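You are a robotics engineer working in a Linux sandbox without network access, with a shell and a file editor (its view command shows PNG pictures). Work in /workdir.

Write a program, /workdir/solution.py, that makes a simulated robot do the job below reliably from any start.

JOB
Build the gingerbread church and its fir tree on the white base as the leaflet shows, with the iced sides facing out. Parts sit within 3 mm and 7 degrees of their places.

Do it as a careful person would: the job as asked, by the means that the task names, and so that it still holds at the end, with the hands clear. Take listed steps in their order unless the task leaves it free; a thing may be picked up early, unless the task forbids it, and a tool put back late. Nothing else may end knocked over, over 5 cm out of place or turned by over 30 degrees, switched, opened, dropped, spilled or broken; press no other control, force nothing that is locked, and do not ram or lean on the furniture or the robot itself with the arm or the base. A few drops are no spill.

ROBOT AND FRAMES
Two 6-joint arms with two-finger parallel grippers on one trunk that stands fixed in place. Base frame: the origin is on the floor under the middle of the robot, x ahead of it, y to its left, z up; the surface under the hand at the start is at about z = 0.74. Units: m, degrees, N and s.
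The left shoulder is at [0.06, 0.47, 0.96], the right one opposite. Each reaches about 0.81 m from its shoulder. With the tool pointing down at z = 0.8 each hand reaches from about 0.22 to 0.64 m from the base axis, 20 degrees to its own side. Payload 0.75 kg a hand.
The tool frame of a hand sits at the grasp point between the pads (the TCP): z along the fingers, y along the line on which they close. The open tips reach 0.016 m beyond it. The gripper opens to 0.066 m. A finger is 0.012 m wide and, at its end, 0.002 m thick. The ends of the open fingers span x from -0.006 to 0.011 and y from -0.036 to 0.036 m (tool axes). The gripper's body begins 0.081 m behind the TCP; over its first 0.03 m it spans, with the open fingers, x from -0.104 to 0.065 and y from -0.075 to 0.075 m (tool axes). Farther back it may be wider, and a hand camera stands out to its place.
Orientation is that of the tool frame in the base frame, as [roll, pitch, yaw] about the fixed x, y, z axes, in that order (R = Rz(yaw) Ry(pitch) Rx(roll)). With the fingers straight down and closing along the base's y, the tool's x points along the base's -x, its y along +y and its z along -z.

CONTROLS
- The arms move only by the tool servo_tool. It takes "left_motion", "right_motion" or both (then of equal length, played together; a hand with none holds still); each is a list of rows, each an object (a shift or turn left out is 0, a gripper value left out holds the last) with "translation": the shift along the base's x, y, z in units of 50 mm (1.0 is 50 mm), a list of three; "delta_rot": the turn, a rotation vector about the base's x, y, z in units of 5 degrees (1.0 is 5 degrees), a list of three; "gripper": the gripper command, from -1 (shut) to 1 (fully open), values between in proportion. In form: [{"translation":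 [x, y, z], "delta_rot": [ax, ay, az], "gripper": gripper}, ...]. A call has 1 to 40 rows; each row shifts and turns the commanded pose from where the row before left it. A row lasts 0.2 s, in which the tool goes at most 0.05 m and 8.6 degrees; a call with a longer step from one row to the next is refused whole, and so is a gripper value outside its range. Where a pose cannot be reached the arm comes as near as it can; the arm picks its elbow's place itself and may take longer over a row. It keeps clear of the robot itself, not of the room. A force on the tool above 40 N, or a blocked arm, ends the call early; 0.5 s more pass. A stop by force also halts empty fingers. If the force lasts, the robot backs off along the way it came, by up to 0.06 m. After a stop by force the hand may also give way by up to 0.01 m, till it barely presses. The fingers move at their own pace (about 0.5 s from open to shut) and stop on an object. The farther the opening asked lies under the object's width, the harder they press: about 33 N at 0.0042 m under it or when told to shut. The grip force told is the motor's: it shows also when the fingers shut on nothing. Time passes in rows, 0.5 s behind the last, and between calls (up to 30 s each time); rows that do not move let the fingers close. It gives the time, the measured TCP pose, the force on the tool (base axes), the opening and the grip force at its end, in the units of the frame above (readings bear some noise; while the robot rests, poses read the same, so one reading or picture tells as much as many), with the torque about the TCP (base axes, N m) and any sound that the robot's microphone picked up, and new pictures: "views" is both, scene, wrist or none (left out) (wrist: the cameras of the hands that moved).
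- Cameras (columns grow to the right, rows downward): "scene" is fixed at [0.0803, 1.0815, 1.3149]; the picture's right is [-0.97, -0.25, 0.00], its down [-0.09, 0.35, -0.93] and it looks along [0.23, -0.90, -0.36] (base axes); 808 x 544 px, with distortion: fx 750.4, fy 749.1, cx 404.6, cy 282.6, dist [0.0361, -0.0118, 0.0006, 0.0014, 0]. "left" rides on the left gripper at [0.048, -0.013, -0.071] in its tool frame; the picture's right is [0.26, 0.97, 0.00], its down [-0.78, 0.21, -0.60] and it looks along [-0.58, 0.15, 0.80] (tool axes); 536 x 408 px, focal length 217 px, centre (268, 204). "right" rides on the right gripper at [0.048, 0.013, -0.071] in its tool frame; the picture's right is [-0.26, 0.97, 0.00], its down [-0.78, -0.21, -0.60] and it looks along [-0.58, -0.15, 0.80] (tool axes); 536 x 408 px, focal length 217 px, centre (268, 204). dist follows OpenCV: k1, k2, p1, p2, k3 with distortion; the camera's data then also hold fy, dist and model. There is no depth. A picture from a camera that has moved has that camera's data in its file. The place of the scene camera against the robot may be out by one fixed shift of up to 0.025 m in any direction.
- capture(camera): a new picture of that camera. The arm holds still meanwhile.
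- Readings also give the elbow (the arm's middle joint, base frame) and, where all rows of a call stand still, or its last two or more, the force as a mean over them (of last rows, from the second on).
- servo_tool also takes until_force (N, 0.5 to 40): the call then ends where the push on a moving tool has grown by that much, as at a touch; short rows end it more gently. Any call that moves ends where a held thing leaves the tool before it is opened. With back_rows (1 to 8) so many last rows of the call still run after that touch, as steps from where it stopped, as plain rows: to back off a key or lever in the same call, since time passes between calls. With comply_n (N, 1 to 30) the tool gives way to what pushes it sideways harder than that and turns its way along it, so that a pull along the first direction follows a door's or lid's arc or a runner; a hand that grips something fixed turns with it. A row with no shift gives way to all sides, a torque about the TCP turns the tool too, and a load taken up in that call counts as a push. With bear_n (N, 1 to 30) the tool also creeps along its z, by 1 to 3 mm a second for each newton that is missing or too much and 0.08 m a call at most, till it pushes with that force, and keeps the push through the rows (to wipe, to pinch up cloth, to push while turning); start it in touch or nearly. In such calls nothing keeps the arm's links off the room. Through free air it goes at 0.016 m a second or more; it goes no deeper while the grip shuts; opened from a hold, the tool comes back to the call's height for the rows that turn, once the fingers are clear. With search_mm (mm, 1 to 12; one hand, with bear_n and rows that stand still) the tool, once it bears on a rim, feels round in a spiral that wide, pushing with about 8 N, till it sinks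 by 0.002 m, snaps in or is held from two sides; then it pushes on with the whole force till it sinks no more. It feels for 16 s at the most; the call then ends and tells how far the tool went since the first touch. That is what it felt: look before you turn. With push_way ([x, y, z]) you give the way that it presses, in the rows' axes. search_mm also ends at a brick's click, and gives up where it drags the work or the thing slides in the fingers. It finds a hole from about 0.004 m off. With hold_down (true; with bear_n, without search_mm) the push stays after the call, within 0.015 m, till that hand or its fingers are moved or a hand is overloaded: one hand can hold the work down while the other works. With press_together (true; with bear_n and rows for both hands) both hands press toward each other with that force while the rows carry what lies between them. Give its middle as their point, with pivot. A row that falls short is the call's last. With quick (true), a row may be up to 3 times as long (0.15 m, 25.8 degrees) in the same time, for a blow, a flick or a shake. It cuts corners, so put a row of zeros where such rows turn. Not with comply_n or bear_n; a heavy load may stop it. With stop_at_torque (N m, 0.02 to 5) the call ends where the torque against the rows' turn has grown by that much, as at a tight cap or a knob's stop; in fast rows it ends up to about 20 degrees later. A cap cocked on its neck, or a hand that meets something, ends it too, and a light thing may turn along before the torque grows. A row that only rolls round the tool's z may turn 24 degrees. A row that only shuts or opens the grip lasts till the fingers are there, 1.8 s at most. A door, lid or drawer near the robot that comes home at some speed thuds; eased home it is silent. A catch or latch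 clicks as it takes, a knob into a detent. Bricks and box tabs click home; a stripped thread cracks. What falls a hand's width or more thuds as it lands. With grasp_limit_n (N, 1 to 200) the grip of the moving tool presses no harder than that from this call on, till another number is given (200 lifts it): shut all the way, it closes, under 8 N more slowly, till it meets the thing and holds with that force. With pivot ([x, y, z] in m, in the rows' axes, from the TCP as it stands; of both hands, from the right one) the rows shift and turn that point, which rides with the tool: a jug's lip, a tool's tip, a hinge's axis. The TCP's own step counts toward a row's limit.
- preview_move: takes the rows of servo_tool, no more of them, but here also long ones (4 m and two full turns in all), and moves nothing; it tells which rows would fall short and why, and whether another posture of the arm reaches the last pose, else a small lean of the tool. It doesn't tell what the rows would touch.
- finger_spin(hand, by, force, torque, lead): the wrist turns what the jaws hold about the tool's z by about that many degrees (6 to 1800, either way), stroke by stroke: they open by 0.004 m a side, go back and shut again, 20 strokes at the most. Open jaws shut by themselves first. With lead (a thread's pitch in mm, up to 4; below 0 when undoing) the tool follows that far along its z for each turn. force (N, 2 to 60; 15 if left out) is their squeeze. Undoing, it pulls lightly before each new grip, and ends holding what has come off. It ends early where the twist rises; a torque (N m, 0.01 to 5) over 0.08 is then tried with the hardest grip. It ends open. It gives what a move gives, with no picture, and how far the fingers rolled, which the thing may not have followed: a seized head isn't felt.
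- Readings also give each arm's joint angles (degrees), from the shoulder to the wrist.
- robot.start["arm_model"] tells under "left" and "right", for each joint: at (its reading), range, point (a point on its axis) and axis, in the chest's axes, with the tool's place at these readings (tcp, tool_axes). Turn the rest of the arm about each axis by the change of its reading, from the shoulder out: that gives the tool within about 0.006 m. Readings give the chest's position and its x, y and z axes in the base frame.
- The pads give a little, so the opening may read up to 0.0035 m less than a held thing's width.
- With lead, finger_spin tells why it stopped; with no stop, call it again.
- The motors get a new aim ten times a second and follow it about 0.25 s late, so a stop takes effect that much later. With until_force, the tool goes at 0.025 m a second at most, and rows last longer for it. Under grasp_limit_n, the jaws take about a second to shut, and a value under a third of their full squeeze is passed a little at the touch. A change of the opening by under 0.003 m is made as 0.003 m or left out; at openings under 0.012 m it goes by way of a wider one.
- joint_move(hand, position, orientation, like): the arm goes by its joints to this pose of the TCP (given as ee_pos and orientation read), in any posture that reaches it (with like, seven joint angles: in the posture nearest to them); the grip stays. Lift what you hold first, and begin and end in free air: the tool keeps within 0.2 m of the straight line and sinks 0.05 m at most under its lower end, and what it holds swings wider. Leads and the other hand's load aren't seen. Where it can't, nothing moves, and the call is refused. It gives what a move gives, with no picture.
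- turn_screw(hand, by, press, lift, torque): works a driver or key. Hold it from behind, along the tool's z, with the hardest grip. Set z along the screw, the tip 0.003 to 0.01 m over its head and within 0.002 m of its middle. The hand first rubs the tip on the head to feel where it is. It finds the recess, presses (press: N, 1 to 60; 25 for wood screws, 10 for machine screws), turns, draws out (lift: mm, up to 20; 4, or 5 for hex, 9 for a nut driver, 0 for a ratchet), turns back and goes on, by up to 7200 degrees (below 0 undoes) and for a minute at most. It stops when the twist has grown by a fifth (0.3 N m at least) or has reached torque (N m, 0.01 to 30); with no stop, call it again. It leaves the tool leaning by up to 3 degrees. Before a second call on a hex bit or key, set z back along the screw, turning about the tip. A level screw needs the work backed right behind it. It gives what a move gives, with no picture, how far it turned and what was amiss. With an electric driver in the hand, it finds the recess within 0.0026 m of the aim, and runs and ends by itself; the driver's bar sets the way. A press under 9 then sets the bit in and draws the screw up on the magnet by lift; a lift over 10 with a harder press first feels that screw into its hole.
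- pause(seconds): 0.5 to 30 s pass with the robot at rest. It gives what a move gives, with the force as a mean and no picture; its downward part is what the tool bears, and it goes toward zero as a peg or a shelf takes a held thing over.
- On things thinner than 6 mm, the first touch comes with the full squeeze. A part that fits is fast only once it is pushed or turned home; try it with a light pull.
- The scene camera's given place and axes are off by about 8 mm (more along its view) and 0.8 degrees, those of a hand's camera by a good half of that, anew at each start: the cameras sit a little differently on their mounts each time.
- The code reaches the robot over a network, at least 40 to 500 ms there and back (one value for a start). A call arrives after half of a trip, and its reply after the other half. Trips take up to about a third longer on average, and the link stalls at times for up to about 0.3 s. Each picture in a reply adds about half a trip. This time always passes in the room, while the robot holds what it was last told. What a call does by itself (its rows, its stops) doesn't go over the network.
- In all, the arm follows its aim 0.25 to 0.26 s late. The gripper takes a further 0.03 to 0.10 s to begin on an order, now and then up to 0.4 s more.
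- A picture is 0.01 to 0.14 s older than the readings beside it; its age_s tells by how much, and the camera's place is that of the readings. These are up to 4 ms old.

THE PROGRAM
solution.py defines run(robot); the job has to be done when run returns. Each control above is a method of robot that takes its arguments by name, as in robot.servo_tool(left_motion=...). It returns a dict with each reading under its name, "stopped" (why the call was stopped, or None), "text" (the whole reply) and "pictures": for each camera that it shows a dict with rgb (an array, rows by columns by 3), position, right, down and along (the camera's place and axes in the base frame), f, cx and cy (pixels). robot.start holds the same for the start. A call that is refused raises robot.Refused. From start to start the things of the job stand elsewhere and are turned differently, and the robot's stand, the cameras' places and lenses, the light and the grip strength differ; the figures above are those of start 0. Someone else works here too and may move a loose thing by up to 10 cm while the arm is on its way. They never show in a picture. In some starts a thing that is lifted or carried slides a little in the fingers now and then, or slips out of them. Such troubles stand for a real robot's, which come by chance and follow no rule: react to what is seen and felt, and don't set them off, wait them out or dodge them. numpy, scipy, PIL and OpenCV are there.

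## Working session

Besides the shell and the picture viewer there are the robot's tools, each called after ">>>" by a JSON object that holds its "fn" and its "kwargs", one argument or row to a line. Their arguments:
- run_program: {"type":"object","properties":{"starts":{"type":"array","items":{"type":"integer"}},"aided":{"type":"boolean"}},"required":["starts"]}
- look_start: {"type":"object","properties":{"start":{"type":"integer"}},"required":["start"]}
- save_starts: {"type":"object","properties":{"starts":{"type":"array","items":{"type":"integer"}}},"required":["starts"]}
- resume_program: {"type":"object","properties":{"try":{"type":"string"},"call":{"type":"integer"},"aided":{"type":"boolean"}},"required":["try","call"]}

Start 0 reads:
time: 0.0
left_ee_pos: [0.3493, 0.0437, 1.0101]
left_orientation: [179.2, -0.6, 179.7]
left_wrist_force: [0.5, -0.3, 0.6]
left_ft_torque: [-0.03, 0.03, 0.0]
left_grip_width: 0.066
left_grip_force: 0.1
left_joint angles: [55.8, 35.1, 0.0, 47.5, 0.1, 98.4, 55.4]
left_elbow: [0.1839, 0.2869, 1.1708]
right_ee_pos: [0.3202, -0.2686, 1.0521]
right_orientation: [-179.6, -0.5, -179.9]
right_wrist_force: [0.0, -0.4, -0.2]
right_ft_torque: [0.03, -0.01, -0.02]
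right_grip_width: 0.066
right_grip_force: 0.2
right_joint angles: [37.8, -5.3, 0.0, 97.6, 0.0, 88.4, 37.6]
right_elbow: [0.085, -0.4511, 1.264]
chest position: [-0.0002, 0.0, 0.96]
chest axes: [[1.0, -0.0002, 0.0], [0.0002, 1.0, 0.0], [0.0, 0.0, 1.0]]
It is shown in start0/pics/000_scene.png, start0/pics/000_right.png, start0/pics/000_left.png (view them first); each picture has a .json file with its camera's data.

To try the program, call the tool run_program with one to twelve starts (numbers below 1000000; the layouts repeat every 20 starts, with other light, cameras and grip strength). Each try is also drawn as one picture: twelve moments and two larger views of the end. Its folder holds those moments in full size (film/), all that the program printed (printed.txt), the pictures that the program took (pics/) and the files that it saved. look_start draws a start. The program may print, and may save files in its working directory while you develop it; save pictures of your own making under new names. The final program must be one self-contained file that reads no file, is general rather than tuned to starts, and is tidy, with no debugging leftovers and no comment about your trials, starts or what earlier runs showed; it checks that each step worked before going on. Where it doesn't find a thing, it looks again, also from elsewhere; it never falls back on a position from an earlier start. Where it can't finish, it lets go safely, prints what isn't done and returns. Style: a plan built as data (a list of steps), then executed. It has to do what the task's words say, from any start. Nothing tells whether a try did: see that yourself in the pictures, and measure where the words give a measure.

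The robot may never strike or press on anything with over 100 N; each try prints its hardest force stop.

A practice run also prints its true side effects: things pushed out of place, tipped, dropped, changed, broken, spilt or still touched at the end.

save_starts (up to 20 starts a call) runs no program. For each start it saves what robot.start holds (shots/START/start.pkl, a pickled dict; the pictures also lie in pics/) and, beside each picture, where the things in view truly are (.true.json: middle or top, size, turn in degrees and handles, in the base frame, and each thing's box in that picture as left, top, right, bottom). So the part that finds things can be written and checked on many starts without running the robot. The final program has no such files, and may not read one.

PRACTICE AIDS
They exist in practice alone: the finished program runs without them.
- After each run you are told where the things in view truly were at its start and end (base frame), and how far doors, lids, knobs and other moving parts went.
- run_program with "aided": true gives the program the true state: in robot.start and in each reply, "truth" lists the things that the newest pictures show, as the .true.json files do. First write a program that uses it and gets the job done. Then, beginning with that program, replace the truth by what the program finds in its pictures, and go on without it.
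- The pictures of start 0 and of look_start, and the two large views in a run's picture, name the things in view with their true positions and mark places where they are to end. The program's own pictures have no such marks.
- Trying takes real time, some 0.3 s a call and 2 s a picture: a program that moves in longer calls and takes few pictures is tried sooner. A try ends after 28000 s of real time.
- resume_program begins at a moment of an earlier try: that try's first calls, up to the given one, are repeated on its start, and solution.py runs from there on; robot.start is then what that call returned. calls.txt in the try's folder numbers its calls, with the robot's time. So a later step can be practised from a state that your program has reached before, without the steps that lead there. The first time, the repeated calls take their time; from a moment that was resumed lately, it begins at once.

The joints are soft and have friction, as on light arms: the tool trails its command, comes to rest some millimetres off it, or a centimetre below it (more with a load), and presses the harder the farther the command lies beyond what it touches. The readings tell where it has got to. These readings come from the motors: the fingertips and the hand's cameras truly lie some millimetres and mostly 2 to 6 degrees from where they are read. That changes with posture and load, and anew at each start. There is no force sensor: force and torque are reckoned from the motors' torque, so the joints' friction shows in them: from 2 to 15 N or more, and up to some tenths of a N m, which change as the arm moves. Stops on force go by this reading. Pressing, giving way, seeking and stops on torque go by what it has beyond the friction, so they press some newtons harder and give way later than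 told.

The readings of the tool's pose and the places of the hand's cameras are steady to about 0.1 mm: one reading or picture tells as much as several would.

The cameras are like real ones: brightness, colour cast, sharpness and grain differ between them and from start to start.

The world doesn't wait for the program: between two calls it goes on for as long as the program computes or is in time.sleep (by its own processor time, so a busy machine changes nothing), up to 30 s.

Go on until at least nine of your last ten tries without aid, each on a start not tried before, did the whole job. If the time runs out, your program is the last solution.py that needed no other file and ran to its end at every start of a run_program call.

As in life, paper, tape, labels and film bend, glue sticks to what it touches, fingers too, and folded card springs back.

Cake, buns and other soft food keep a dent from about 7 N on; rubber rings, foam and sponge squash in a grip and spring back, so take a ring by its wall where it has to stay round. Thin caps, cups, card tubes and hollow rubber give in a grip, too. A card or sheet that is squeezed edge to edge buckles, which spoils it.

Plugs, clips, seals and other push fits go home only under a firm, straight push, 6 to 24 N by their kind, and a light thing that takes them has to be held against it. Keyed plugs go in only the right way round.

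```bash
cd /workdir; ls -laR . | head -50; cat start0/pics/*.json; nproc; free -g; python3 --version
```

```text
.:
total 16
drwxr-xr-x  4 agent agent 4096 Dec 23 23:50 .
drwxr-xr-x 22 root  root  4096 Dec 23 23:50 ..
drwxr-xr-x  2 agent agent 4096 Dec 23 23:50 pics
drwxr-xr-x  3 agent agent 4096 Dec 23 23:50 start0

./pics:
total 8
drwxr-xr-x 2 agent agent 4096 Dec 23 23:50 .
drwxr-xr-x 4 agent agent 4096 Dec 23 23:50 ..

./start0:
total 12
drwxr-xr-x 3 agent agent 4096 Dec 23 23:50 .
drwxr-xr-x 4 agent agent 4096 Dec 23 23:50 ..
drwxr-xr-x 2 agent agent 4096 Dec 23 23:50 pics

./start0/pics:
total 1384
drwxr-xr-x 2 agent agent   4096 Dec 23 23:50 .
drwxr-xr-x 3 agent agent   4096 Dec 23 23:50 ..
-rw-r--r-- 1 agent agent    196 Jan  1  1970 000_left.json
-rw-r--r-- 1 agent agent 311389 Jan  1  1970 000_left.png
-rw-r--r-- 1 agent agent    199 Jan  1  1970 000_right.json
-rw-r--r-- 1 agent agent 379949 Jan  1  1970 000_right.png
-rw-r--r-- 1 agent agent    277 Jan  1  1970 000_scene.json
-rw-r--r-- 1 agent agent 697336 Jan  1  1970 000_scene.png
{"position": [0.3016, 0.03, 1.0806], "right": [-0.2485, 0.9685, 0.0177], "down": [0.7835, 0.1902, 0.5915], "along": [0.5695, 0.1608, -0.8061], "f": 216.9, "cx": 268.0, "cy": 204.0, "age_s": 0.019}{"position": [0.2727, -0.2553, 1.1242], "right": [0.2556, 0.9668, -0.0077], "down": [0.7814, -0.2019, 0.5904], "along": [0.5693, -0.157, -0.807], "f": 216.9, "cx": 268.0, "cy": 204.0, "age_s": 0.044}{"position": [0.0803, 1.0815, 1.3149], "right": [-0.9684, -0.2495, 0.0], "down": [-0.0899, 0.3489, -0.9328], "along": [0.2327, -0.9033, -0.3603], "f": 750.4, "cx": 404.6, "cy": 282.6, "fy": 749.1, "dist": [0.0361, -0.0118, 0.0006, 0.0014, 0], "model": "radial", "age_s": 0.017}2
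               total        used        free      shared  buff/cache   available
Mem:               3           0           3           0           0           3
Swap:              0           0           0
Python 3.13.15
```

View /workdir/start0/pics/000_scene.png

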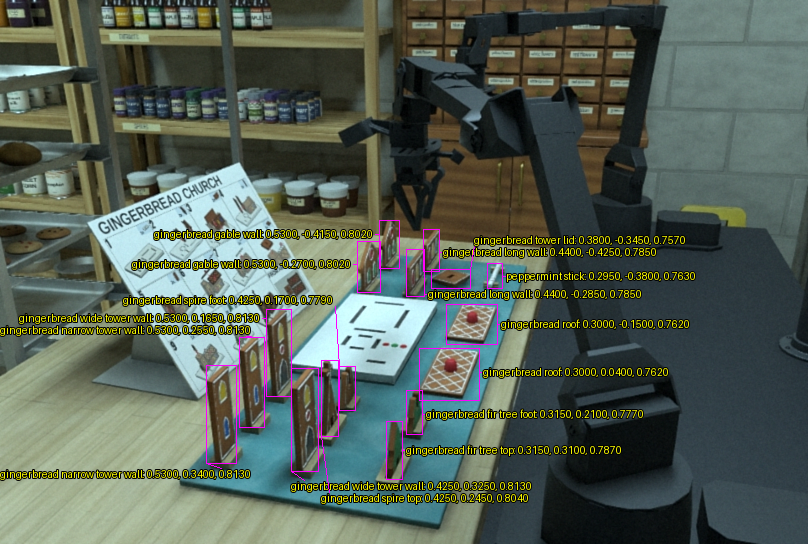

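View /workdir/start0/pics/000_right.png

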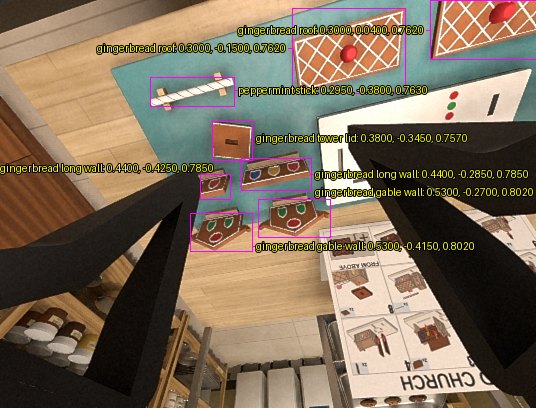

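View /workdir/start0/pics/000_left.png

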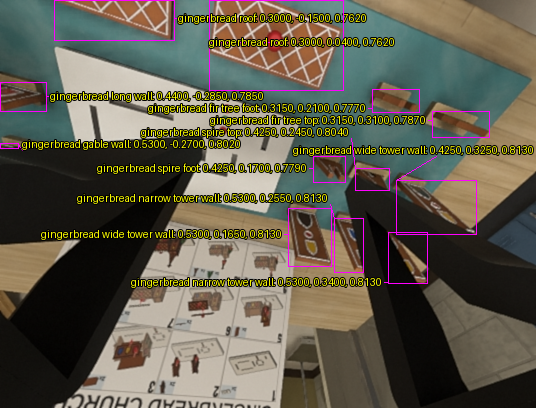

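>>> {"fn": "save_starts", "kwargs": {
  "starts": [0,1,2,3,4,5,6,7,8,9,10,11,12,13,14,15,16,17,18,19]
}}

```text
shots/0: start.pkl, pics/000_scene.true.json, pics/000_right.true.json, pics/000_left.true.json
shots/1: start.pkl, pics/000_scene.true.json, pics/000_right.true.json, pics/000_left.true.json
shots/2: start.pkl, pics/000_scene.true.json, pics/000_right.true.json, pics/000_left.true.json
shots/3: start.pkl, pics/000_scene.true.json, pics/000_right.true.json, pics/000_left.true.json
shots/4: start.pkl, pics/000_scene.true.json, pics/000_right.true.json, pics/000_left.true.json
shots/5: start.pkl, pics/000_scene.true.json, pics/000_right.true.json, pics/000_left.true.json
shots/6: start.pkl, pics/000_scene.true.json, pics/000_right.true.json, pics/000_left.true.json
shots/7: start.pkl, pics/000_scene.true.json, pics/000_right.true.json, pics/000_left.true.json
shots/8: start.pkl, pics/000_scene.true.json, pics/000_right.true.json, pics/000_left.true.json
shots/9: start.pkl, pics/000_scene.true.json, pics/000_right.true.json, pics/000_left.true.json
shots/10: start.pkl, pics/000_scene.true.json, pics/000_right.true.json, pics/000_left.true.json
shots/11: start.pkl, pics/000_scene.true.json, pics/000_right.true.json, pics/000_left.true.json
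shots/12: start.pkl, pics/000_scene.true.json, pics/000_right.true.json, pics/000_left.true.json
shots/13: start.pkl, pics/000_scene.true.json, pics/000_right.true.json, pics/000_left.true.json
shots/14: start.pkl, pics/000_scene.true.json, pics/000_right.true.json, pics/000_left.true.json
shots/15: start.pkl, pics/000_scene.true.json, pics/000_right.true.json, pics/000_left.true.json
shots/16: start.pkl, pics/000_scene.true.json, pics/000_right.true.json, pics/000_left.true.json
shots/17: start.pkl, pics/000_scene.true.json, pics/000_right.true.json, pics/000_left.true.json
shots/18: start.pkl, pics/000_scene.true.json, pics/000_right.true.json, pics/000_left.true.json
shots/19: start.pkl, pics/000_scene.true.json, pics/000_right.true.json, pics/000_left.true.json
```

```bash
cd /workdir; ls -la shots/0 shots/0/pics; cat shots/0/pics/000_scene.true.json; echo; python3 -c "
import pickle
d=pickle.load(open('shots/0/start.pkl','rb'))
for k,v in d.items():
    if k=='pictures':
        for c,p in v.items():
            print(c,{a:(b.shape if a=='rgb' else b) for a,b in p.items()})
    else: print(k,repr(v))
"; pip list 2>/dev/null
```

```text
shots/0:
total 2588
drwxr-xr-x  3 agent agent    4096 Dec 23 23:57 .
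drwxr-xr-x 22 agent agent    4096 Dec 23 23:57 ..
drwxr-xr-x  2 agent agent    4096 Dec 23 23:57 pics
-rw-r--r--  1 agent agent 2635551 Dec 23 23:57 start.pkl

shots/0/pics:
total 1384
drwxr-xr-x 2 agent agent   4096 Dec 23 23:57 .
drwxr-xr-x 3 agent agent   4096 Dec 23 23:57 ..
-rw-r--r-- 1 agent agent    196 Jan  1  1970 000_left.json
-rw-r--r-- 1 agent agent 295938 Jan  1  1970 000_left.png
-rw-r--r-- 1 agent agent   2810 Jan  1  1970 000_left.true.json
-rw-r--r-- 1 agent agent    199 Jan  1  1970 000_right.json
-rw-r--r-- 1 agent agent 382650 Jan  1  1970 000_right.png
-rw-r--r-- 1 agent agent   2702 Jan  1  1970 000_right.true.json
-rw-r--r-- 1 agent agent    277 Jan  1  1970 000_scene.json
-rw-r--r-- 1 agent agent 696703 Jan  1  1970 000_scene.png
-rw-r--r-- 1 agent agent   2941 Jan  1  1970 000_scene.true.json
{"time_s": 0.0, "things": [{"name": "gingerbread gable wall", "centre": [0.53, -0.27, 0.802], "size": [0.132, 0.008, 0.104], "yaw": -90.0, "tilt": 0, "foot_top_z": [0.75, 0.854], "box": [357, 241, 380, 292]}, {"name": "gingerbread gable wall", "centre": [0.53, -0.415, 0.802], "size": [0.132, 0.008, 0.104], "yaw": -90.0, "tilt": 0, "foot_top_z": [0.75, 0.854], "box": [379, 220, 399, 268]}, {"name": "gingerbread long wall", "centre": [0.44, -0.285, 0.785], "size": [0.112, 0.008, 0.07], "yaw": -90.0, "tilt": 0, "foot_top_z": [0.75, 0.82], "box": [406, 249, 424, 296]}, {"name": "gingerbread long wall", "centre": [0.44, -0.425, 0.785], "size": [0.112, 0.008, 0.07], "yaw": -90.0, "tilt": 0, "foot_top_z": [0.75, 0.82], "box": [423, 229, 439, 271]}, {"name": "gingerbread narrow tower wall", "centre": [0.53, 0.34, 0.813], "size": [0.042, 0.008, 0.127], "yaw": -90.0, "tilt": 0, "foot_top_z": [0.75, 0.877], "box": [206, 365, 236, 463]}, {"name": "gingerbread narrow tower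 wall", "centre": [0.53, 0.255, 0.813], "size": [0.042, 0.008, 0.127], "yaw": -90.0, "tilt": 0, "foot_top_z": [0.75, 0.877], "box": [239, 337, 264, 427]}, {"name": "gingerbread wide tower wall", "centre": [0.53, 0.165, 0.813], "size": [0.054, 0.008, 0.127], "yaw": -90.0, "tilt": 0, "foot_top_z": [0.75, 0.877], "box": [266, 309, 291, 396]}, {"name": "gingerbread wide tower wall", "centre": [0.425, 0.325, 0.813], "size": [0.054, 0.008, 0.127], "yaw": -90.0, "tilt": 0, "foot_top_z": [0.75, 0.877], "box": [291, 368, 318, 471]}, {"name": "gingerbread spire foot", "centre": [0.425, 0.17, 0.779], "size": [0.05, 0.008, 0.058], "yaw": -90.0, "tilt": 0, "foot_top_z": [0.75, 0.807], "box": [339, 366, 355, 410]}, {"name": "gingerbread spire top", "centre": [0.425, 0.245, 0.804], "size": [0.05, 0.008, 0.109], "yaw": -90.0, "tilt": 0, "foot_top_z": [0.75, 0.859], "box": [321, 360, 338, 436]}, {"name": "gingerbread fir tree foot", "centre": [0.315, 0.21, 0.777], "size": [0.058, 0.008, 0.055], "yaw": -90.0, "tilt": 0, "foot_top_z": [0.75, 0.805], "box": [406, 390, 422, 434]}, {"name": "gingerbread fir tree top", "centre": [0.315, 0.31, 0.787], "size": [0.058, 0.008, 0.074], "yaw": -90.0, "tilt": 0, "foot_top_z": [0.75, 0.824], "box": [386, 421, 402, 479]}, {"name": "gingerbread roof", "centre": [0.3, -0.15, 0.762], "size": [0.146, 0.066, 0.025], "yaw": -90.0, "tilt": 0, "foot_top_z": [0.75, 0.775], "box": [446, 304, 497, 344]}, {"name": "gingerbread roof", "centre": [0.3, 0.04, 0.762], "size": [0.146, 0.066, 0.025], "yaw": -90.0, "tilt": 0, "foot_top_z": [0.75, 0.775], "box": [419, 348, 479, 400]}, {"name": "peppermint stick", "centre": [0.295, -0.38, 0.763], "size": [0.13, 0.01, 0.01], "yaw": -90.0, "tilt": 0, "foot_top_z": [0.758, 0.768], "box": [487, 263, 502, 288]}, {"name": "gingerbread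 tower lid", "centre": [0.38, -0.345, 0.757], "size": [0.058, 0.064, 0.015], "yaw": 160.0, "tilt": 0, "foot_top_z": [0.75, 0.765], "box": [431, 269, 470, 288]}]}
stopped None
text 'time: 0.0\nleft_ee_pos: [0.3493, 0.0437, 1.0101]\nleft_orientation: [179.2, -0.6, 179.7]\nleft_wrist_force: [0.5, -0.3, 0.6]\nleft_ft_torque: [-0.03, 0.03, 0.0]\nleft_grip_width: 0.066\nleft_grip_force: 0.1\nleft_joint angles: [55.8, 35.1, 0.0, 47.5, 0.1, 98.4, 55.4]\nleft_elbow: [0.1839, 0.2869, 1.1708]\nright_ee_pos: [0.3202, -0.2686, 1.0521]\nright_orientation: [-179.6, -0.5, -179.9]\nright_wrist_force: [0.0, -0.4, -0.2]\nright_ft_torque: [0.03, -0.01, -0.02]\nright_grip_width: 0.066\nright_grip_force: 0.2\nright_joint angles: [37.8, -5.3, 0.0, 97.6, 0.0, 88.4, 37.6]\nright_elbow: [0.085, -0.4511, 1.264]\nchest position: [-0.0002, 0.0, 0.96]\nchest axes: [[1.0, -0.0002, 0.0], [0.0002, 1.0, 0.0], [0.0, 0.0, 1.0]]'
time 0.0
left_ee_pos [0.3493, 0.0437, 1.0101]
left_orientation [179.2, -0.6, 179.7]
left_wrist_force [0.5, -0.3, 0.6]
left_ft_torque [-0.03, 0.03, 0.0]
left_grip_width 0.066
left_grip_force 0.1
left_joint angles [55.8, 35.1, 0.0, 47.5, 0.1, 98.4, 55.4]
left_elbow [0.1839, 0.2869, 1.1708]
right_ee_pos [0.3202, -0.2686, 1.0521]
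right_orientation [-179.6, -0.5, -179.9]
right_wrist_force [0.0, -0.4, -0.2]
right_ft_torque [0.03, -0.01, -0.02]
right_grip_width 0.066
right_grip_force 0.2
right_joint angles [37.8, -5.3, 0.0, 97.6, 0.0, 88.4, 37.6]
right_elbow [0.085, -0.4511, 1.264]
chest position [-0.0002, 0.0, 0.96]
chest axes [[1.0, -0.0002, 0.0], [0.0002, 1.0, 0.0], [0.0, 0.0, 1.0]]
scene {'position': array([0.0803, 1.0815, 1.3149]), 'right': array([-0.9684, -0.2495,  0.    ]), 'down': array([-0.0899,  0.3489, -0.9328]), 'along': array([ 0.2327, -0.9033, -0.3603]), 'f': 750.4, 'cx': 404.6, 'cy': 282.6, 'fy': 749.1, 'dist': array([ 0.0361, -0.0118,  0.0006,  0.0014,  0.    ]), 'model': 'radial', 'age_s': 0.017, 'rgb': (544, 808, 3)}
right {'position': array([ 0.2727, -0.2553,  1.1242]), 'right': array([ 0.2556,  0.9668, -0.0077]), 'down': array([ 0.7814, -0.2019,  0.5904]), 'along': array([ 0.5693, -0.157 , -0.807 ]), 'f': 216.9, 'cx': 268.0, 'cy': 204.0, 'age_s': 0.044, 'rgb': (408, 536, 3)}
left {'position': array([0.3016, 0.03  , 1.0806]), 'right': array([-0.2485,  0.9685,  0.0177]), 'down': array([0.7835, 0.1902, 0.5915]), 'along': array([ 0.5695,  0.1608, -0.8061]), 'f': 216.9, 'cx': 268.0, 'cy': 204.0, 'age_s': 0.019, 'rgb': (408, 536, 3)}
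arm_model {'left': {'at': [55.81, 35.07, 0.0, 47.55, 0.08, 98.38, 55.44], 'range': [[-175.0, 175.0], [-104.0, 70.0], [0.0, 0.0], [2.0, 178.0], [-175.0, 175.0], [-105.0, 126.0], [-175.0, 175.0]], 'point': [[0.06, 0.47, -0.048], [0.06, 0.47, 0.0], [0.06, 0.47, 0.0], [0.1843, 0.2871, 0.2113], [0.2957, 0.123, 0.237], [0.3514, 0.041, 0.2499], [0.3503, 0.0424, 0.1451]], 'axis': [[0.0, 0.0, -1.0], [0.8272, 0.5619, 0.0], [0.0, 0.0, 0.0], [0.8272, 0.5619, 0.0], [-0.5573, 0.8203, -0.1285], [0.8273, 0.5618, -0.0015], [0.011, -0.0137, 0.9998]], 'slides': [False, False, False, False, False, False, False], 'tcp': [0.3493, 0.0437, 0.0501], 'tool_axes': [[-0.9999, 0.0058, 0.0103], [0.006, 0.9999, 0.0136], [-0.0102, 0.0137, -0.9999]]}, 'right': {'at': [37.76, -5.29, 0.0, 97.65, 0.02, 88.37, 37.6], 'range': [[-175.0, 175.0], [-104.0, 70.0], [0.0, 0.0], [2.0, 178.0], [-175.0, 175.0], [-105.0, 126.0], [-175.0, 175.0]], 'point': [[0.06, -0.47, -0.048], [0.06, -0.47, 0.0], [0.06, -0.47, 0.0], [0.085, -0.4506, 0.3042], [0.243, -0.3283, 0.296], [0.322, -0.2671, 0.2919], [0.3209, -0.2679, 0.1871]], 'axis': [[0.0, 0.0, 1.0], [-0.6123, 0.7906, 0.0], [0.0, 0.0, 0.0], [-0.6123, 0.7906, 0.0], [0.79, 0.6118, -0.0411], [-0.6123, 0.7906, 0.0004], [-0.0103, -0.0074, -0.9999]], 'slides': [False, False, False, False, False, False, False], 'tcp': [0.32, -0.2686, 0.0921], 'tool_axes': [[-1.0, -0.0019, 0.0095], [-0.0019, 1.0, -0.0074], [-0.0095, -0.0074, -0.9999]]}}
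```

View /workdir/shots/0/pics/000_scene.png

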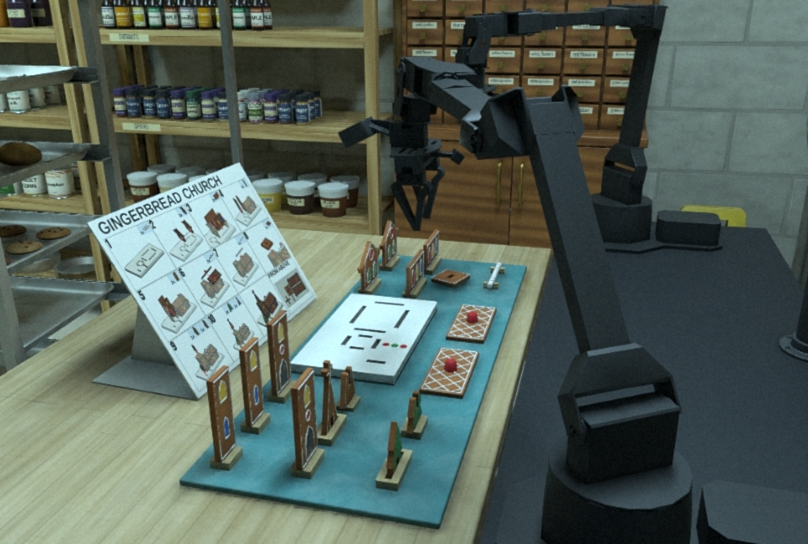

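```bash
cd /workdir; python3 -c "
import json,pickle
for s in range(20):
    seen={}
    for c in ['scene','left','right']:
        t=json.load(open(f'shots/{s}/pics/000_{c}.true.json'))
        for th in t['things']:
            seen[(th['name'],tuple(th['centre']))]=th
    d=pickle.load(open(f'shots/{s}/start.pkl','rb'))
    print('START',s,d['left_ee_pos'],d['right_ee_pos'],d['chest position'],d['pictures']['scene']['position'],d['pictures']['scene']['along'],d['pictures']['scene']['f'],d['pictures']['left']['f'],d['pictures']['right']['f'], d['pictures']['left'].keys() if s==1 else '')
    if s<6:
      for k,th in seen.items():
        print('   ',th['name'][:30].ljust(30),th['centre'],th['size'],th['yaw'],th['tilt'],th['foot_top_z'],[a for a in th if a not in ('name','centre','size','yaw','tilt','foot_top_z','box')])
"
python3 -c "
from PIL import Image
for g in range(2):
  im=Image.new('RGB',(808*2,544*3))
  for i in range(6):
    im.paste(Image.open(f'shots/{g*6+i+1}/pics/000_scene.png'),((i%2)*808,(i//2)*544))
  im.save(f'/tmp/m{g}.png')
"
```

```text
START 0 [0.3493, 0.0437, 1.0101] [0.3202, -0.2686, 1.0521] [-0.0002, 0.0, 0.96] [0.0803 1.0815 1.3149] [ 0.2327 -0.9033 -0.3603] 750.4 216.9 216.9 
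    gingerbread gable wall         [0.53, -0.27, 0.802] [0.132, 0.008, 0.104] -90.0 0 [0.75, 0.854] []
    gingerbread gable wall         [0.53, -0.415, 0.802] [0.132, 0.008, 0.104] -90.0 0 [0.75, 0.854] []
    gingerbread long wall          [0.44, -0.285, 0.785] [0.112, 0.008, 0.07] -90.0 0 [0.75, 0.82] []
    gingerbread long wall          [0.44, -0.425, 0.785] [0.112, 0.008, 0.07] -90.0 0 [0.75, 0.82] []
    gingerbread narrow tower wall  [0.53, 0.34, 0.813] [0.042, 0.008, 0.127] -90.0 0 [0.75, 0.877] []
    gingerbread narrow tower wall  [0.53, 0.255, 0.813] [0.042, 0.008, 0.127] -90.0 0 [0.75, 0.877] []
    gingerbread wide tower wall    [0.53, 0.165, 0.813] [0.054, 0.008, 0.127] -90.0 0 [0.75, 0.877] []
    gingerbread wide tower wall    [0.425, 0.325, 0.813] [0.054, 0.008, 0.127] -90.0 0 [0.75, 0.877] []
    gingerbread spire foot         [0.425, 0.17, 0.779] [0.05, 0.008, 0.058] -90.0 0 [0.75, 0.807] []
    gingerbread spire top          [0.425, 0.245, 0.804] [0.05, 0.008, 0.109] -90.0 0 [0.75, 0.859] []
    gingerbread fir tree foot      [0.315, 0.21, 0.777] [0.058, 0.008, 0.055] -90.0 0 [0.75, 0.805] []
    gingerbread fir tree top       [0.315, 0.31, 0.787] [0.058, 0.008, 0.074] -90.0 0 [0.75, 0.824] []
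    gingerbread roof               [0.3, -0.15, 0.762] [0.146, 0.066, 0.025] -90.0 0 [0.75, 0.775] []
    gingerbread roof               [0.3, 0.04, 0.762] [0.146, 0.066, 0.025] -90.0 0 [0.75, 0.775] []
    peppermint stick               [0.295, -0.38, 0.763] [0.13, 0.01, 0.01] -90.0 0 [0.758, 0.768] []
    gingerbread tower lid          [0.38, -0.345, 0.757] [0.058, 0.064, 0.015] 160.0 0 [0.75, 0.765] []
START 1 [0.329, 0.1269, 1.0178] [0.3692, -0.1939, 0.9843] [0.0, -0.0001, 0.9599] [ 0.0577 -0.791   1.1506] [ 0.3126  0.8843 -0.3467] 711.5 216.9 216.9 dict_keys(['position', 'right', 'down', 'along', 'f', 'cx', 'cy', 'age_s', 'rgb'])
    gingerbread gable wall         [0.48, -0.17, 0.802] [0.132, 0.008, 0.104] -90.0 0 [0.75, 0.854] []
    gingerbread gable wall         [0.48, -0.315, 0.802] [0.132, 0.008, 0.104] -90.0 0 [0.75, 0.854] []
    gingerbread long wall          [0.39, -0.185, 0.785] [0.112, 0.008, 0.07] -90.0 0 [0.75, 0.82] []
    gingerbread long wall          [0.39, -0.325, 0.785] [0.112, 0.008, 0.07] -90.0 0 [0.75, 0.82] []
    gingerbread narrow tower wall  [0.48, 0.44, 0.813] [0.042, 0.008, 0.127] -90.0 0 [0.75, 0.877] []
    gingerbread narrow tower wall  [0.48, 0.355, 0.813] [0.042, 0.008, 0.127] -90.0 0 [0.75, 0.877] []
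    gingerbread wide tower wall    [0.48, 0.265, 0.813] [0.054, 0.008, 0.127] -90.0 0 [0.75, 0.877] []
    gingerbread wide tower wall    [0.375, 0.425, 0.813] [0.054, 0.008, 0.127] -90.0 0 [0.75, 0.877] []
    gingerbread spire foot         [0.375, 0.27, 0.779] [0.05, 0.008, 0.058] -90.0 0 [0.75, 0.807] []
    gingerbread spire top          [0.375, 0.345, 0.804] [0.05, 0.008, 0.109] -90.0 0 [0.75, 0.859] []
    gingerbread fir tree foot      [0.265, 0.31, 0.777] [0.058, 0.008, 0.055] -90.0 0 [0.75, 0.805] []
    gingerbread fir tree top       [0.265, 0.41, 0.787] [0.058, 0.008, 0.074] -90.0 0 [0.75, 0.824] []
    gingerbread roof               [0.25, -0.05, 0.762] [0.146, 0.066, 0.025] -90.0 0 [0.75, 0.775] []
    gingerbread roof               [0.25, 0.14, 0.762] [0.146, 0.066, 0.025] -90.0 0 [0.75, 0.775] []
    peppermint stick               [0.245, -0.28, 0.763] [0.13, 0.01, 0.01] -90.0 0 [0.758, 0.768] []
    gingerbread tower lid          [0.331, -0.229, 0.757] [0.058, 0.064, 0.015] 100.0 0 [0.75, 0.765] []
START 2 [0.3292, 0.1258, 0.9882] [0.3512, -0.2253, 0.9999] [-0.0001, 0.0001, 0.9601] [-0.0208 -1.0627  1.3468] [ 0.3199  0.8437 -0.4311] 750.4 216.9 216.9 
    gingerbread gable wall         [0.53, -0.17, 0.802] [0.132, 0.008, 0.104] -90.0 0 [0.75, 0.854] []
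    gingerbread gable wall         [0.53, -0.315, 0.802] [0.132, 0.008, 0.104] -90.0 0 [0.75, 0.854] []
    gingerbread long wall          [0.44, -0.185, 0.785] [0.112, 0.008, 0.07] -90.0 0 [0.75, 0.82] []
    gingerbread long wall          [0.44, -0.325, 0.785] [0.112, 0.008, 0.07] -90.0 0 [0.75, 0.82] []
    gingerbread narrow tower wall  [0.53, 0.44, 0.813] [0.042, 0.008, 0.127] -90.0 0 [0.75, 0.877] []
    gingerbread narrow tower wall  [0.53, 0.355, 0.813] [0.042, 0.008, 0.127] -90.0 0 [0.75, 0.877] []
    gingerbread wide tower wall    [0.53, 0.265, 0.813] [0.054, 0.008, 0.127] -90.0 0 [0.75, 0.877] []
    gingerbread wide tower wall    [0.425, 0.425, 0.813] [0.054, 0.008, 0.127] -90.0 0 [0.75, 0.877] []
    gingerbread spire foot         [0.425, 0.27, 0.779] [0.05, 0.008, 0.058] -90.0 0 [0.75, 0.807] []
    gingerbread spire top          [0.425, 0.345, 0.804] [0.05, 0.008, 0.109] -90.0 0 [0.75, 0.859] []
    gingerbread fir tree foot      [0.315, 0.31, 0.777] [0.058, 0.008, 0.055] -90.0 0 [0.75, 0.805] []
    gingerbread fir tree top       [0.315, 0.41, 0.787] [0.058, 0.008, 0.074] -90.0 0 [0.75, 0.824] []
    gingerbread roof               [0.3, -0.05, 0.762] [0.146, 0.066, 0.025] -90.0 0 [0.75, 0.775] []
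    gingerbread roof               [0.3, 0.14, 0.762] [0.146, 0.066, 0.025] -90.0 0 [0.75, 0.775] []
    peppermint stick               [0.295, -0.28, 0.763] [0.13, 0.01, 0.01] -90.0 0 [0.758, 0.768] []
    gingerbread tower lid          [0.345, -0.34, 0.757] [0.058, 0.064, 0.015] 174.0 0 [0.75, 0.765] []
START 3 [0.2864, -0.022, 0.9616] [0.4055, -0.3737, 1.0727] [0.0, 0.0001, 0.96] [ 0.2392 -0.9212  1.2719] [ 0.1252  0.8609 -0.4931] 628.9 216.9 216.9 
    gingerbread gable wall         [0.53, -0.32, 0.802] [0.132, 0.008, 0.104] -90.0 0 [0.75, 0.854] []
    gingerbread gable wall         [0.53, -0.465, 0.802] [0.132, 0.008, 0.104] -90.0 0 [0.75, 0.854] []
    gingerbread long wall          [0.44, -0.335, 0.785] [0.112, 0.008, 0.07] -90.0 0 [0.75, 0.82] []
    gingerbread long wall          [0.44, -0.475, 0.785] [0.112, 0.008, 0.07] -90.0 0 [0.75, 0.82] []
    gingerbread narrow tower wall  [0.53, 0.29, 0.813] [0.042, 0.008, 0.127] -90.0 0 [0.75, 0.877] []
    gingerbread narrow tower wall  [0.53, 0.205, 0.813] [0.042, 0.008, 0.127] -90.0 0 [0.75, 0.877] []
    gingerbread wide tower wall    [0.53, 0.115, 0.813] [0.054, 0.008, 0.127] -90.0 0 [0.75, 0.877] []
    gingerbread wide tower wall    [0.425, 0.275, 0.813] [0.054, 0.008, 0.127] -90.0 0 [0.75, 0.877] []
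    gingerbread spire foot         [0.425, 0.12, 0.779] [0.05, 0.008, 0.058] -90.0 0 [0.75, 0.807] []
    gingerbread spire top          [0.425, 0.195, 0.804] [0.05, 0.008, 0.109] -90.0 0 [0.75, 0.859] []
    gingerbread fir tree foot      [0.315, 0.16, 0.777] [0.058, 0.008, 0.055] -90.0 0 [0.75, 0.805] []
    gingerbread fir tree top       [0.315, 0.26, 0.787] [0.058, 0.008, 0.074] -90.0 0 [0.75, 0.824] []
    gingerbread roof               [0.3, -0.2, 0.762] [0.146, 0.066, 0.025] -90.0 0 [0.75, 0.775] []
    gingerbread roof               [0.3, -0.01, 0.762] [0.146, 0.066, 0.025] -90.0 0 [0.75, 0.775] []
    peppermint stick               [0.295, -0.43, 0.763] [0.13, 0.01, 0.01] -90.0 0 [0.758, 0.768] []
    gingerbread tower lid          [0.37, -0.452, 0.757] [0.058, 0.064, 0.015] -167.0 0 [0.75, 0.765] []
START 4 [0.3815, 0.1677, 0.9636] [0.4044, -0.2341, 1.0271] [-0.0001, -0.0001, 0.9601] [-0.1382  1.1249  1.329 ] [ 0.4135 -0.8336 -0.3662] 750.4 216.9 216.9 
    gingerbread gable wall         [0.53, -0.17, 0.802] [0.132, 0.008, 0.104] -90.0 0 [0.75, 0.854] []
    gingerbread gable wall         [0.53, -0.315, 0.802] [0.132, 0.008, 0.104] -90.0 0 [0.75, 0.854] []
    gingerbread long wall          [0.44, -0.185, 0.785] [0.112, 0.008, 0.07] -90.0 0 [0.75, 0.82] []
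    gingerbread long wall          [0.44, -0.325, 0.785] [0.112, 0.008, 0.07] -90.0 0 [0.75, 0.82] []
    gingerbread narrow tower wall  [0.53, 0.44, 0.813] [0.042, 0.008, 0.127] -90.0 0 [0.75, 0.877] []
    gingerbread narrow tower wall  [0.53, 0.355, 0.813] [0.042, 0.008, 0.127] -90.0 0 [0.75, 0.877] []
    gingerbread wide tower wall    [0.53, 0.265, 0.813] [0.054, 0.008, 0.127] -90.0 0 [0.75, 0.877] []
    gingerbread wide tower wall    [0.425, 0.425, 0.813] [0.054, 0.008, 0.127] -90.0 0 [0.75, 0.877] []
    gingerbread spire foot         [0.425, 0.27, 0.779] [0.05, 0.008, 0.058] -90.0 0 [0.75, 0.807] []
    gingerbread spire top          [0.425, 0.345, 0.804] [0.05, 0.008, 0.109] -90.0 0 [0.75, 0.859] []
    gingerbread fir tree foot      [0.315, 0.31, 0.777] [0.058, 0.008, 0.055] -90.0 0 [0.75, 0.805] []
    gingerbread fir tree top       [0.315, 0.41, 0.787] [0.058, 0.008, 0.074] -90.0 0 [0.75, 0.824] []
    gingerbread roof               [0.3, -0.05, 0.762] [0.146, 0.066, 0.025] -90.0 0 [0.75, 0.775] []
    gingerbread roof               [0.3, 0.14, 0.762] [0.146, 0.066, 0.025] -90.0 0 [0.75, 0.775] []
    peppermint stick               [0.295, -0.28, 0.763] [0.13, 0.01, 0.01] -90.0 0 [0.758, 0.768] []
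    gingerbread tower lid          [0.379, -0.314, 0.757] [0.058, 0.064, 0.015] 62.0 0 [0.75, 0.765] []
START 5 [0.3455, 0.0685, 0.9625] [0.4609, -0.3315, 0.9846] [-0.0003, 0.0001, 0.9601] [0.0752 0.7691 1.2462] [ 0.3981 -0.8085 -0.4334] 733.9 216.9 216.9 
    gingerbread gable wall         [0.58, -0.22, 0.802] [0.132, 0.008, 0.104] -90.0 0 [0.75, 0.854] []
    gingerbread gable wall         [0.58, -0.365, 0.802] [0.132, 0.008, 0.104] -90.0 0 [0.75, 0.854] []
    gingerbread long wall          [0.49, -0.235, 0.785] [0.112, 0.008, 0.07] -90.0 0 [0.75, 0.82] []
    gingerbread long wall          [0.49, -0.375, 0.785] [0.112, 0.008, 0.07] -90.0 0 [0.75, 0.82] []
    gingerbread narrow tower wall  [0.58, 0.39, 0.813] [0.042, 0.008, 0.127] -90.0 0 [0.75, 0.877] []
    gingerbread narrow tower wall  [0.58, 0.305, 0.813] [0.042, 0.008, 0.127] -90.0 0 [0.75, 0.877] []
    gingerbread wide tower wall    [0.58, 0.215, 0.813] [0.054, 0.008, 0.127] -90.0 0 [0.75, 0.877] []
    gingerbread wide tower wall    [0.475, 0.375, 0.813] [0.054, 0.008, 0.127] -90.0 0 [0.75, 0.877] []
    gingerbread spire foot         [0.475, 0.22, 0.779] [0.05, 0.008, 0.058] -90.0 0 [0.75, 0.807] []
    gingerbread spire top          [0.475, 0.295, 0.804] [0.05, 0.008, 0.109] -90.0 0 [0.75, 0.859] []
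    gingerbread fir tree foot      [0.365, 0.26, 0.777] [0.058, 0.008, 0.055] -90.0 0 [0.75, 0.805] []
    gingerbread fir tree top       [0.365, 0.36, 0.787] [0.058, 0.008, 0.074] -90.0 0 [0.75, 0.824] []
    gingerbread roof               [0.35, -0.1, 0.762] [0.146, 0.066, 0.025] -90.0 0 [0.75, 0.775] []
    gingerbread roof               [0.35, 0.09, 0.762] [0.146, 0.066, 0.025] -90.0 0 [0.75, 0.775] []
    peppermint stick               [0.345, -0.33, 0.763] [0.13, 0.01, 0.01] -90.0 0 [0.758, 0.768] []
    gingerbread tower lid          [0.408, -0.316, 0.757] [0.058, 0.064, 0.015] -141.0 0 [0.75, 0.765] []
START 6 [0.2762, 0.0853, 1.0727] [0.3183, -0.1527, 1.0295] [0.0001, -0.0, 0.96] [ 0.1793 -0.7939  1.169 ] [ 0.2174  0.9003 -0.3772] 679.9 216.9 216.9 
START 7 [0.3358, 0.1098, 1.0377] [0.264, -0.116, 1.0702] [0.0001, 0.0, 0.96] [0.2338 0.8463 1.2774] [ 0.1586 -0.8581 -0.4884] 667.3 216.9 216.9 
START 8 [0.347, 0.0611, 0.9996] [0.3956, -0.3364, 0.9953] [0.0, -0.0001, 0.96] [0.121  0.7981 1.0744] [ 0.3655 -0.8982 -0.2442] 750.4 216.9 216.9 
START 9 [0.3471, 0.06, 0.9629] [0.3325, -0.2528, 1.0446] [-0.0001, 0.0001, 0.9601] [0.2805 1.124  1.2637] [ 0.1169 -0.9396 -0.3218] 750.4 216.9 216.9 
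START 10 [0.3442, 0.0751, 0.9625] [0.4179, -0.3539, 0.9873] [-0.0001, 0.0, 0.96] [0.0436 0.7471 1.1512] [ 0.3935 -0.8594 -0.3265] 749.5 216.9 216.9 
START 11 [0.2762, 0.0851, 1.0702] [0.3255, -0.1359, 0.9949] [0.0001, 0.0, 0.9603] [ 0.1363 -0.7763  1.2127] [ 0.3315  0.8424 -0.4248] 672.1 216.9 216.9 
START 12 [0.3283, 0.131, 1.0205] [0.2704, -0.1013, 1.0636] [0.0001, -0.0001, 0.96] [0.3647 0.9441 1.1008] [ 0.0377 -0.9598 -0.2782] 750.4 216.9 216.9 
START 13 [0.3514, 0.0111, 0.9615] [0.307, -0.3316, 1.0652] [0.0001, 0.0, 0.9601] [0.2583 0.7591 1.06  ] [ 0.2034 -0.9553 -0.2144] 750.4 216.9 216.9 
START 14 [0.346, 0.0673, 0.9824] [0.4063, -0.3899, 1.0261] [0.0002, 0.0001, 0.9599] [ 0.2723 -0.9027  1.1951] [ 0.0264  0.9114 -0.4107] 672.0 216.9 216.9 
START 15 [0.2879, 0.011, 1.0455] [0.3186, -0.2708, 1.0786] [0.0, -0.0001, 0.96] [0.1709 0.8133 1.0624] [ 0.3135 -0.9254 -0.2131] 750.4 216.9 216.9 
START 16 [0.3474, 0.0595, 1.0198] [0.3457, -0.2338, 1.0918] [0.0, 0.0001, 0.96] [0.0298 0.8041 1.1598] [ 0.3501 -0.8695 -0.3484] 750.4 216.9 216.9 
START 17 [0.3366, 0.1059, 0.9864] [0.2639, -0.1161, 1.0833] [-0.0001, -0.0001, 0.9599] [0.2628 0.892  1.158 ] [ 0.1236 -0.9301 -0.3459] 744.0 216.9 216.9 
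START 18 [0.3477, 0.0536, 0.9824] [0.3026, -0.1829, 1.0934] [0.0, 0.0, 0.9599] [0.1279 0.817  1.2161] [ 0.2235 -0.8831 -0.4125] 717.3 216.9 216.9 
START 19 [0.2798, 0.0712, 1.0828] [0.3735, -0.1851, 0.994] [0.0001, 0.0001, 0.9599] [ 0.3411 -0.8545  1.1656] [ 0.0734  0.9232 -0.3771] 675.6 216.9 216.9 
```

View /tmp/m0.png

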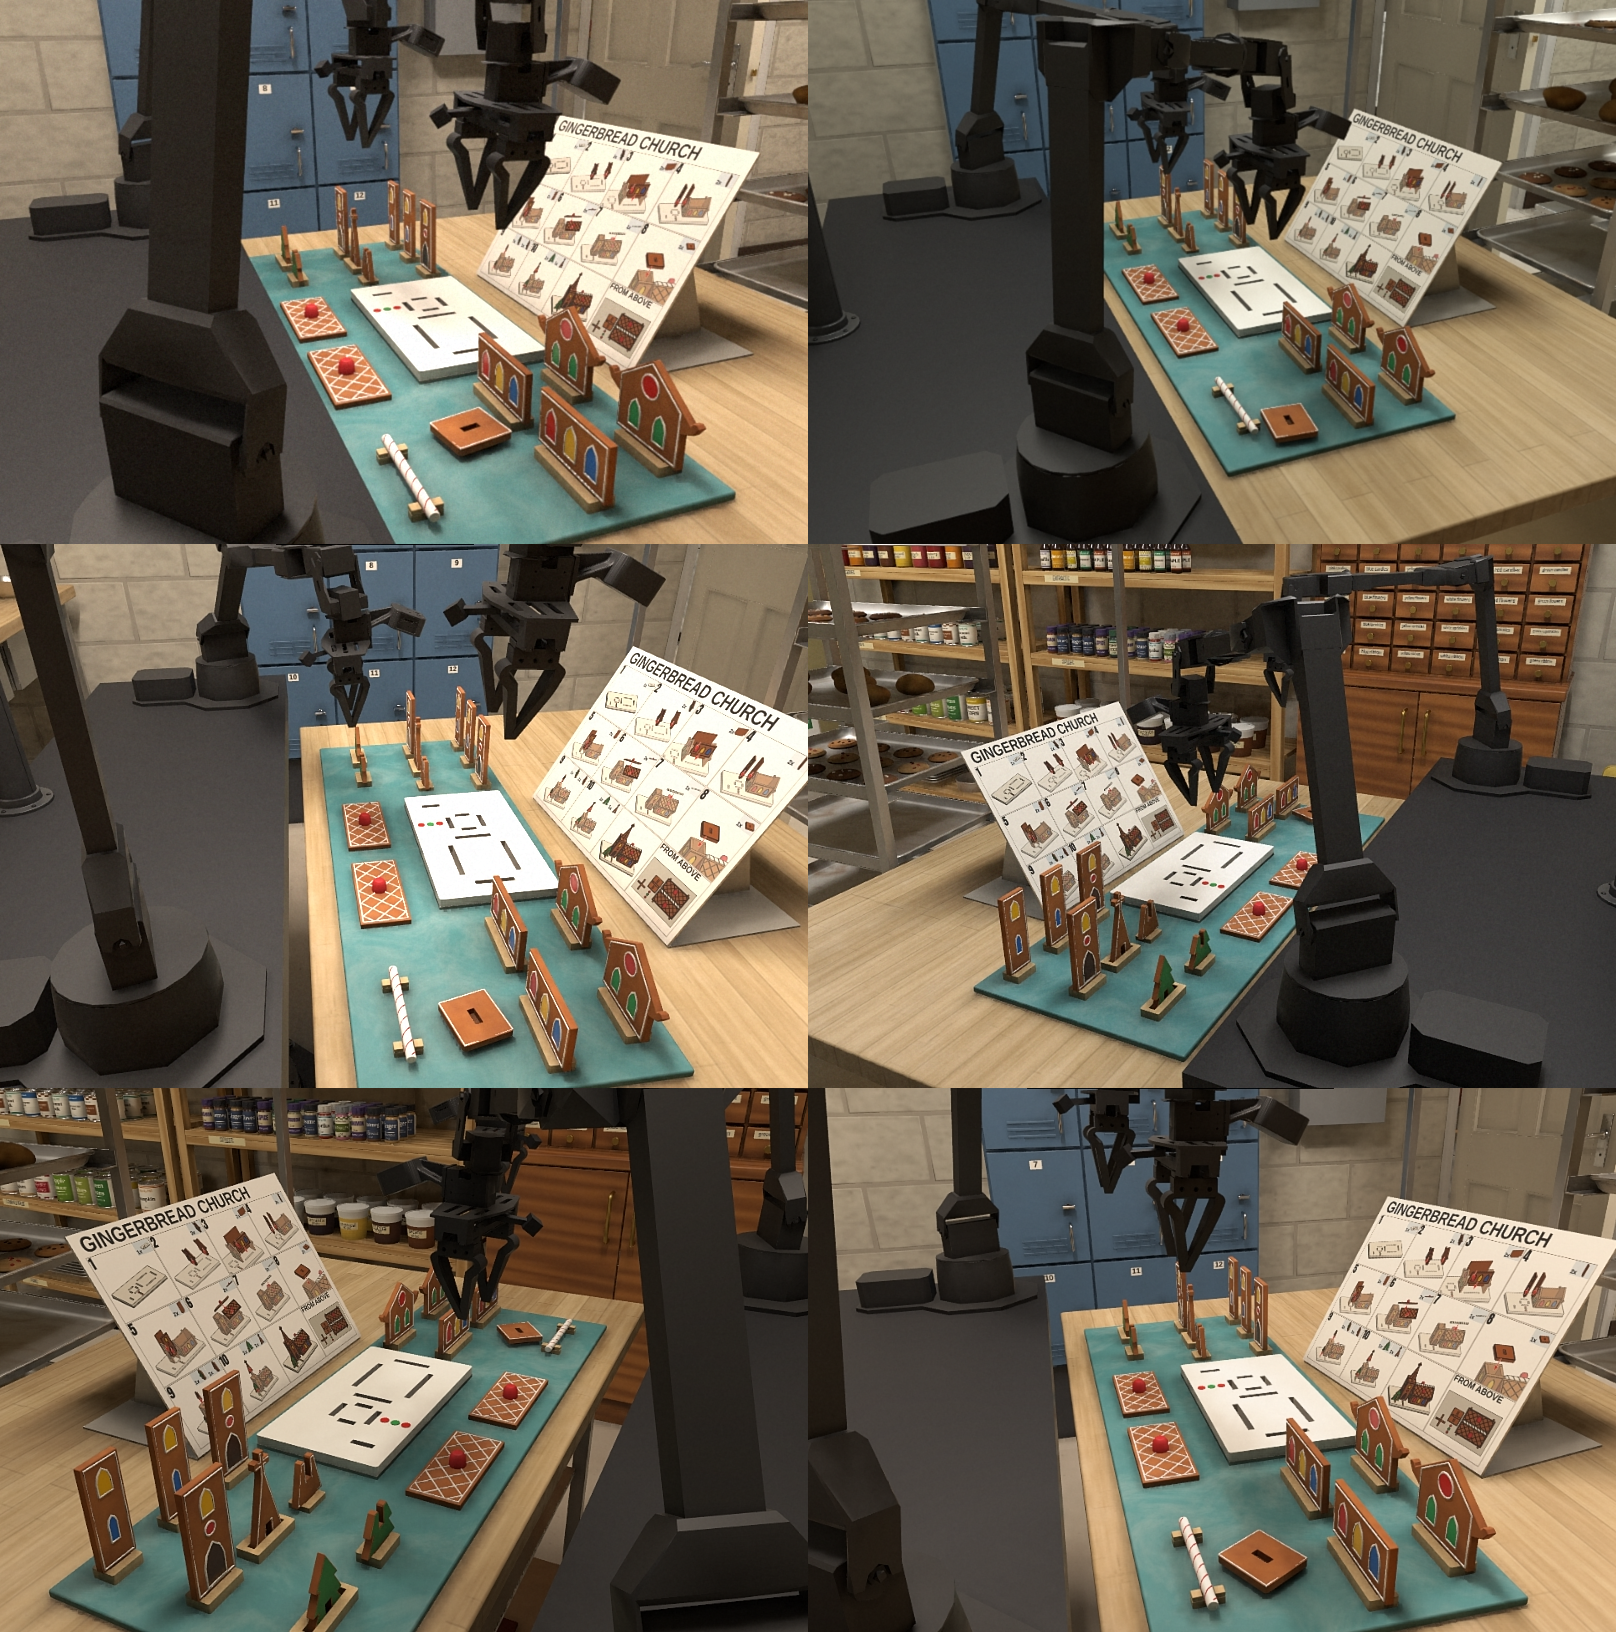

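```bash
cd /workdir; python3 -c "
import json,pickle
import numpy as np
ref=None
for s in range(20):
    seen={}
    for c in ['scene','left','right']:
        t=json.load(open(f'shots/{s}/pics/000_{c}.true.json'))
        for th in t['things']:
            seen[(th['name'],tuple(th['centre']))]=th
    L=sorted(seen.values(),key=lambda t:(t['name'],t['centre'][1]))
    o=np.array([t for t in L if t['name']=='gingerbread spire top'][0]['centre'])-np.array([0.425,0.245,0.804])
    rel=[(t['name'],tuple(np.round(np.array(t['centre'])-o,3)),t['yaw'],tuple(t['size'])) for t in L]
    if ref is None: ref=rel
    print(s,len(L),np.round(o,3),[(r[0][12:],[float(x) for x in r[1]],r[2]) for r in rel if r not in ref])
"
python3 -c "
from PIL import Image
im=Image.open('shots/3/pics/000_scene.png').crop((520,90,808,410)).resize((288*5,320*5),Image.LANCZOS); im.save('/tmp/l.png')
"
```

```text
0 16 [0. 0. 0.] []
1 16 [-0.05  0.1   0.  ] [('tower lid', [0.381, -0.329, 0.757], 100.0)]
2 16 [0.  0.1 0. ] [('tower lid', [0.345, -0.44, 0.757], 174.0)]
3 16 [ 0.   -0.05  0.  ] [('tower lid', [0.37, -0.402, 0.757], -167.0)]
4 16 [0.  0.1 0. ] [('tower lid', [0.379, -0.414, 0.757], 62.0)]
5 16 [0.05 0.05 0.  ] [('tower lid', [0.358, -0.366, 0.757], -141.0)]
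6 16 [0.  0.1 0. ] [('tower lid', [0.355, -0.394, 0.757], -151.0)]
7 16 [0.  0.1 0. ] [('tower lid', [0.375, -0.283, 0.757], -112.0)]
8 16 [0. 0. 0.] [('tower lid', [0.353, -0.355, 0.757], -154.0)]
9 16 [0. 0. 0.] [('tower lid', [0.362, -0.347, 0.757], -69.0)]
10 16 [0. 0. 0.] [('tower lid', [0.368, -0.316, 0.757], 135.0)]
11 16 [0.  0.1 0. ] [('tower lid', [0.383, -0.372, 0.757], -24.0)]
12 16 [0.   0.15 0.  ] [('tower lid', [0.363, -0.488, 0.757], 70.0)]
13 16 [ 0.05 -0.05  0.  ] [('tower lid', [0.358, -0.399, 0.757], 142.0)]
14 16 [-0.05  0.    0.  ] [('tower lid', [0.369, -0.34, 0.757], 158.0)]
15 16 [0. 0. 0.] [('tower lid', [0.37, -0.351, 0.757], -100.0)]
16 16 [-0.05  0.05  0.  ] [('tower lid', [0.375, -0.309, 0.757], 37.0)]
17 16 [0.  0.1 0. ] [('tower lid', [0.35, -0.338, 0.757], 4.0)]
18 16 [-0.05  0.05  0.  ] [('tower lid', [0.352, -0.38, 0.757], 158.0)]
19 16 [0.05 0.05 0.  ] [('tower lid', [0.372, -0.342, 0.757], -29.0)]
```

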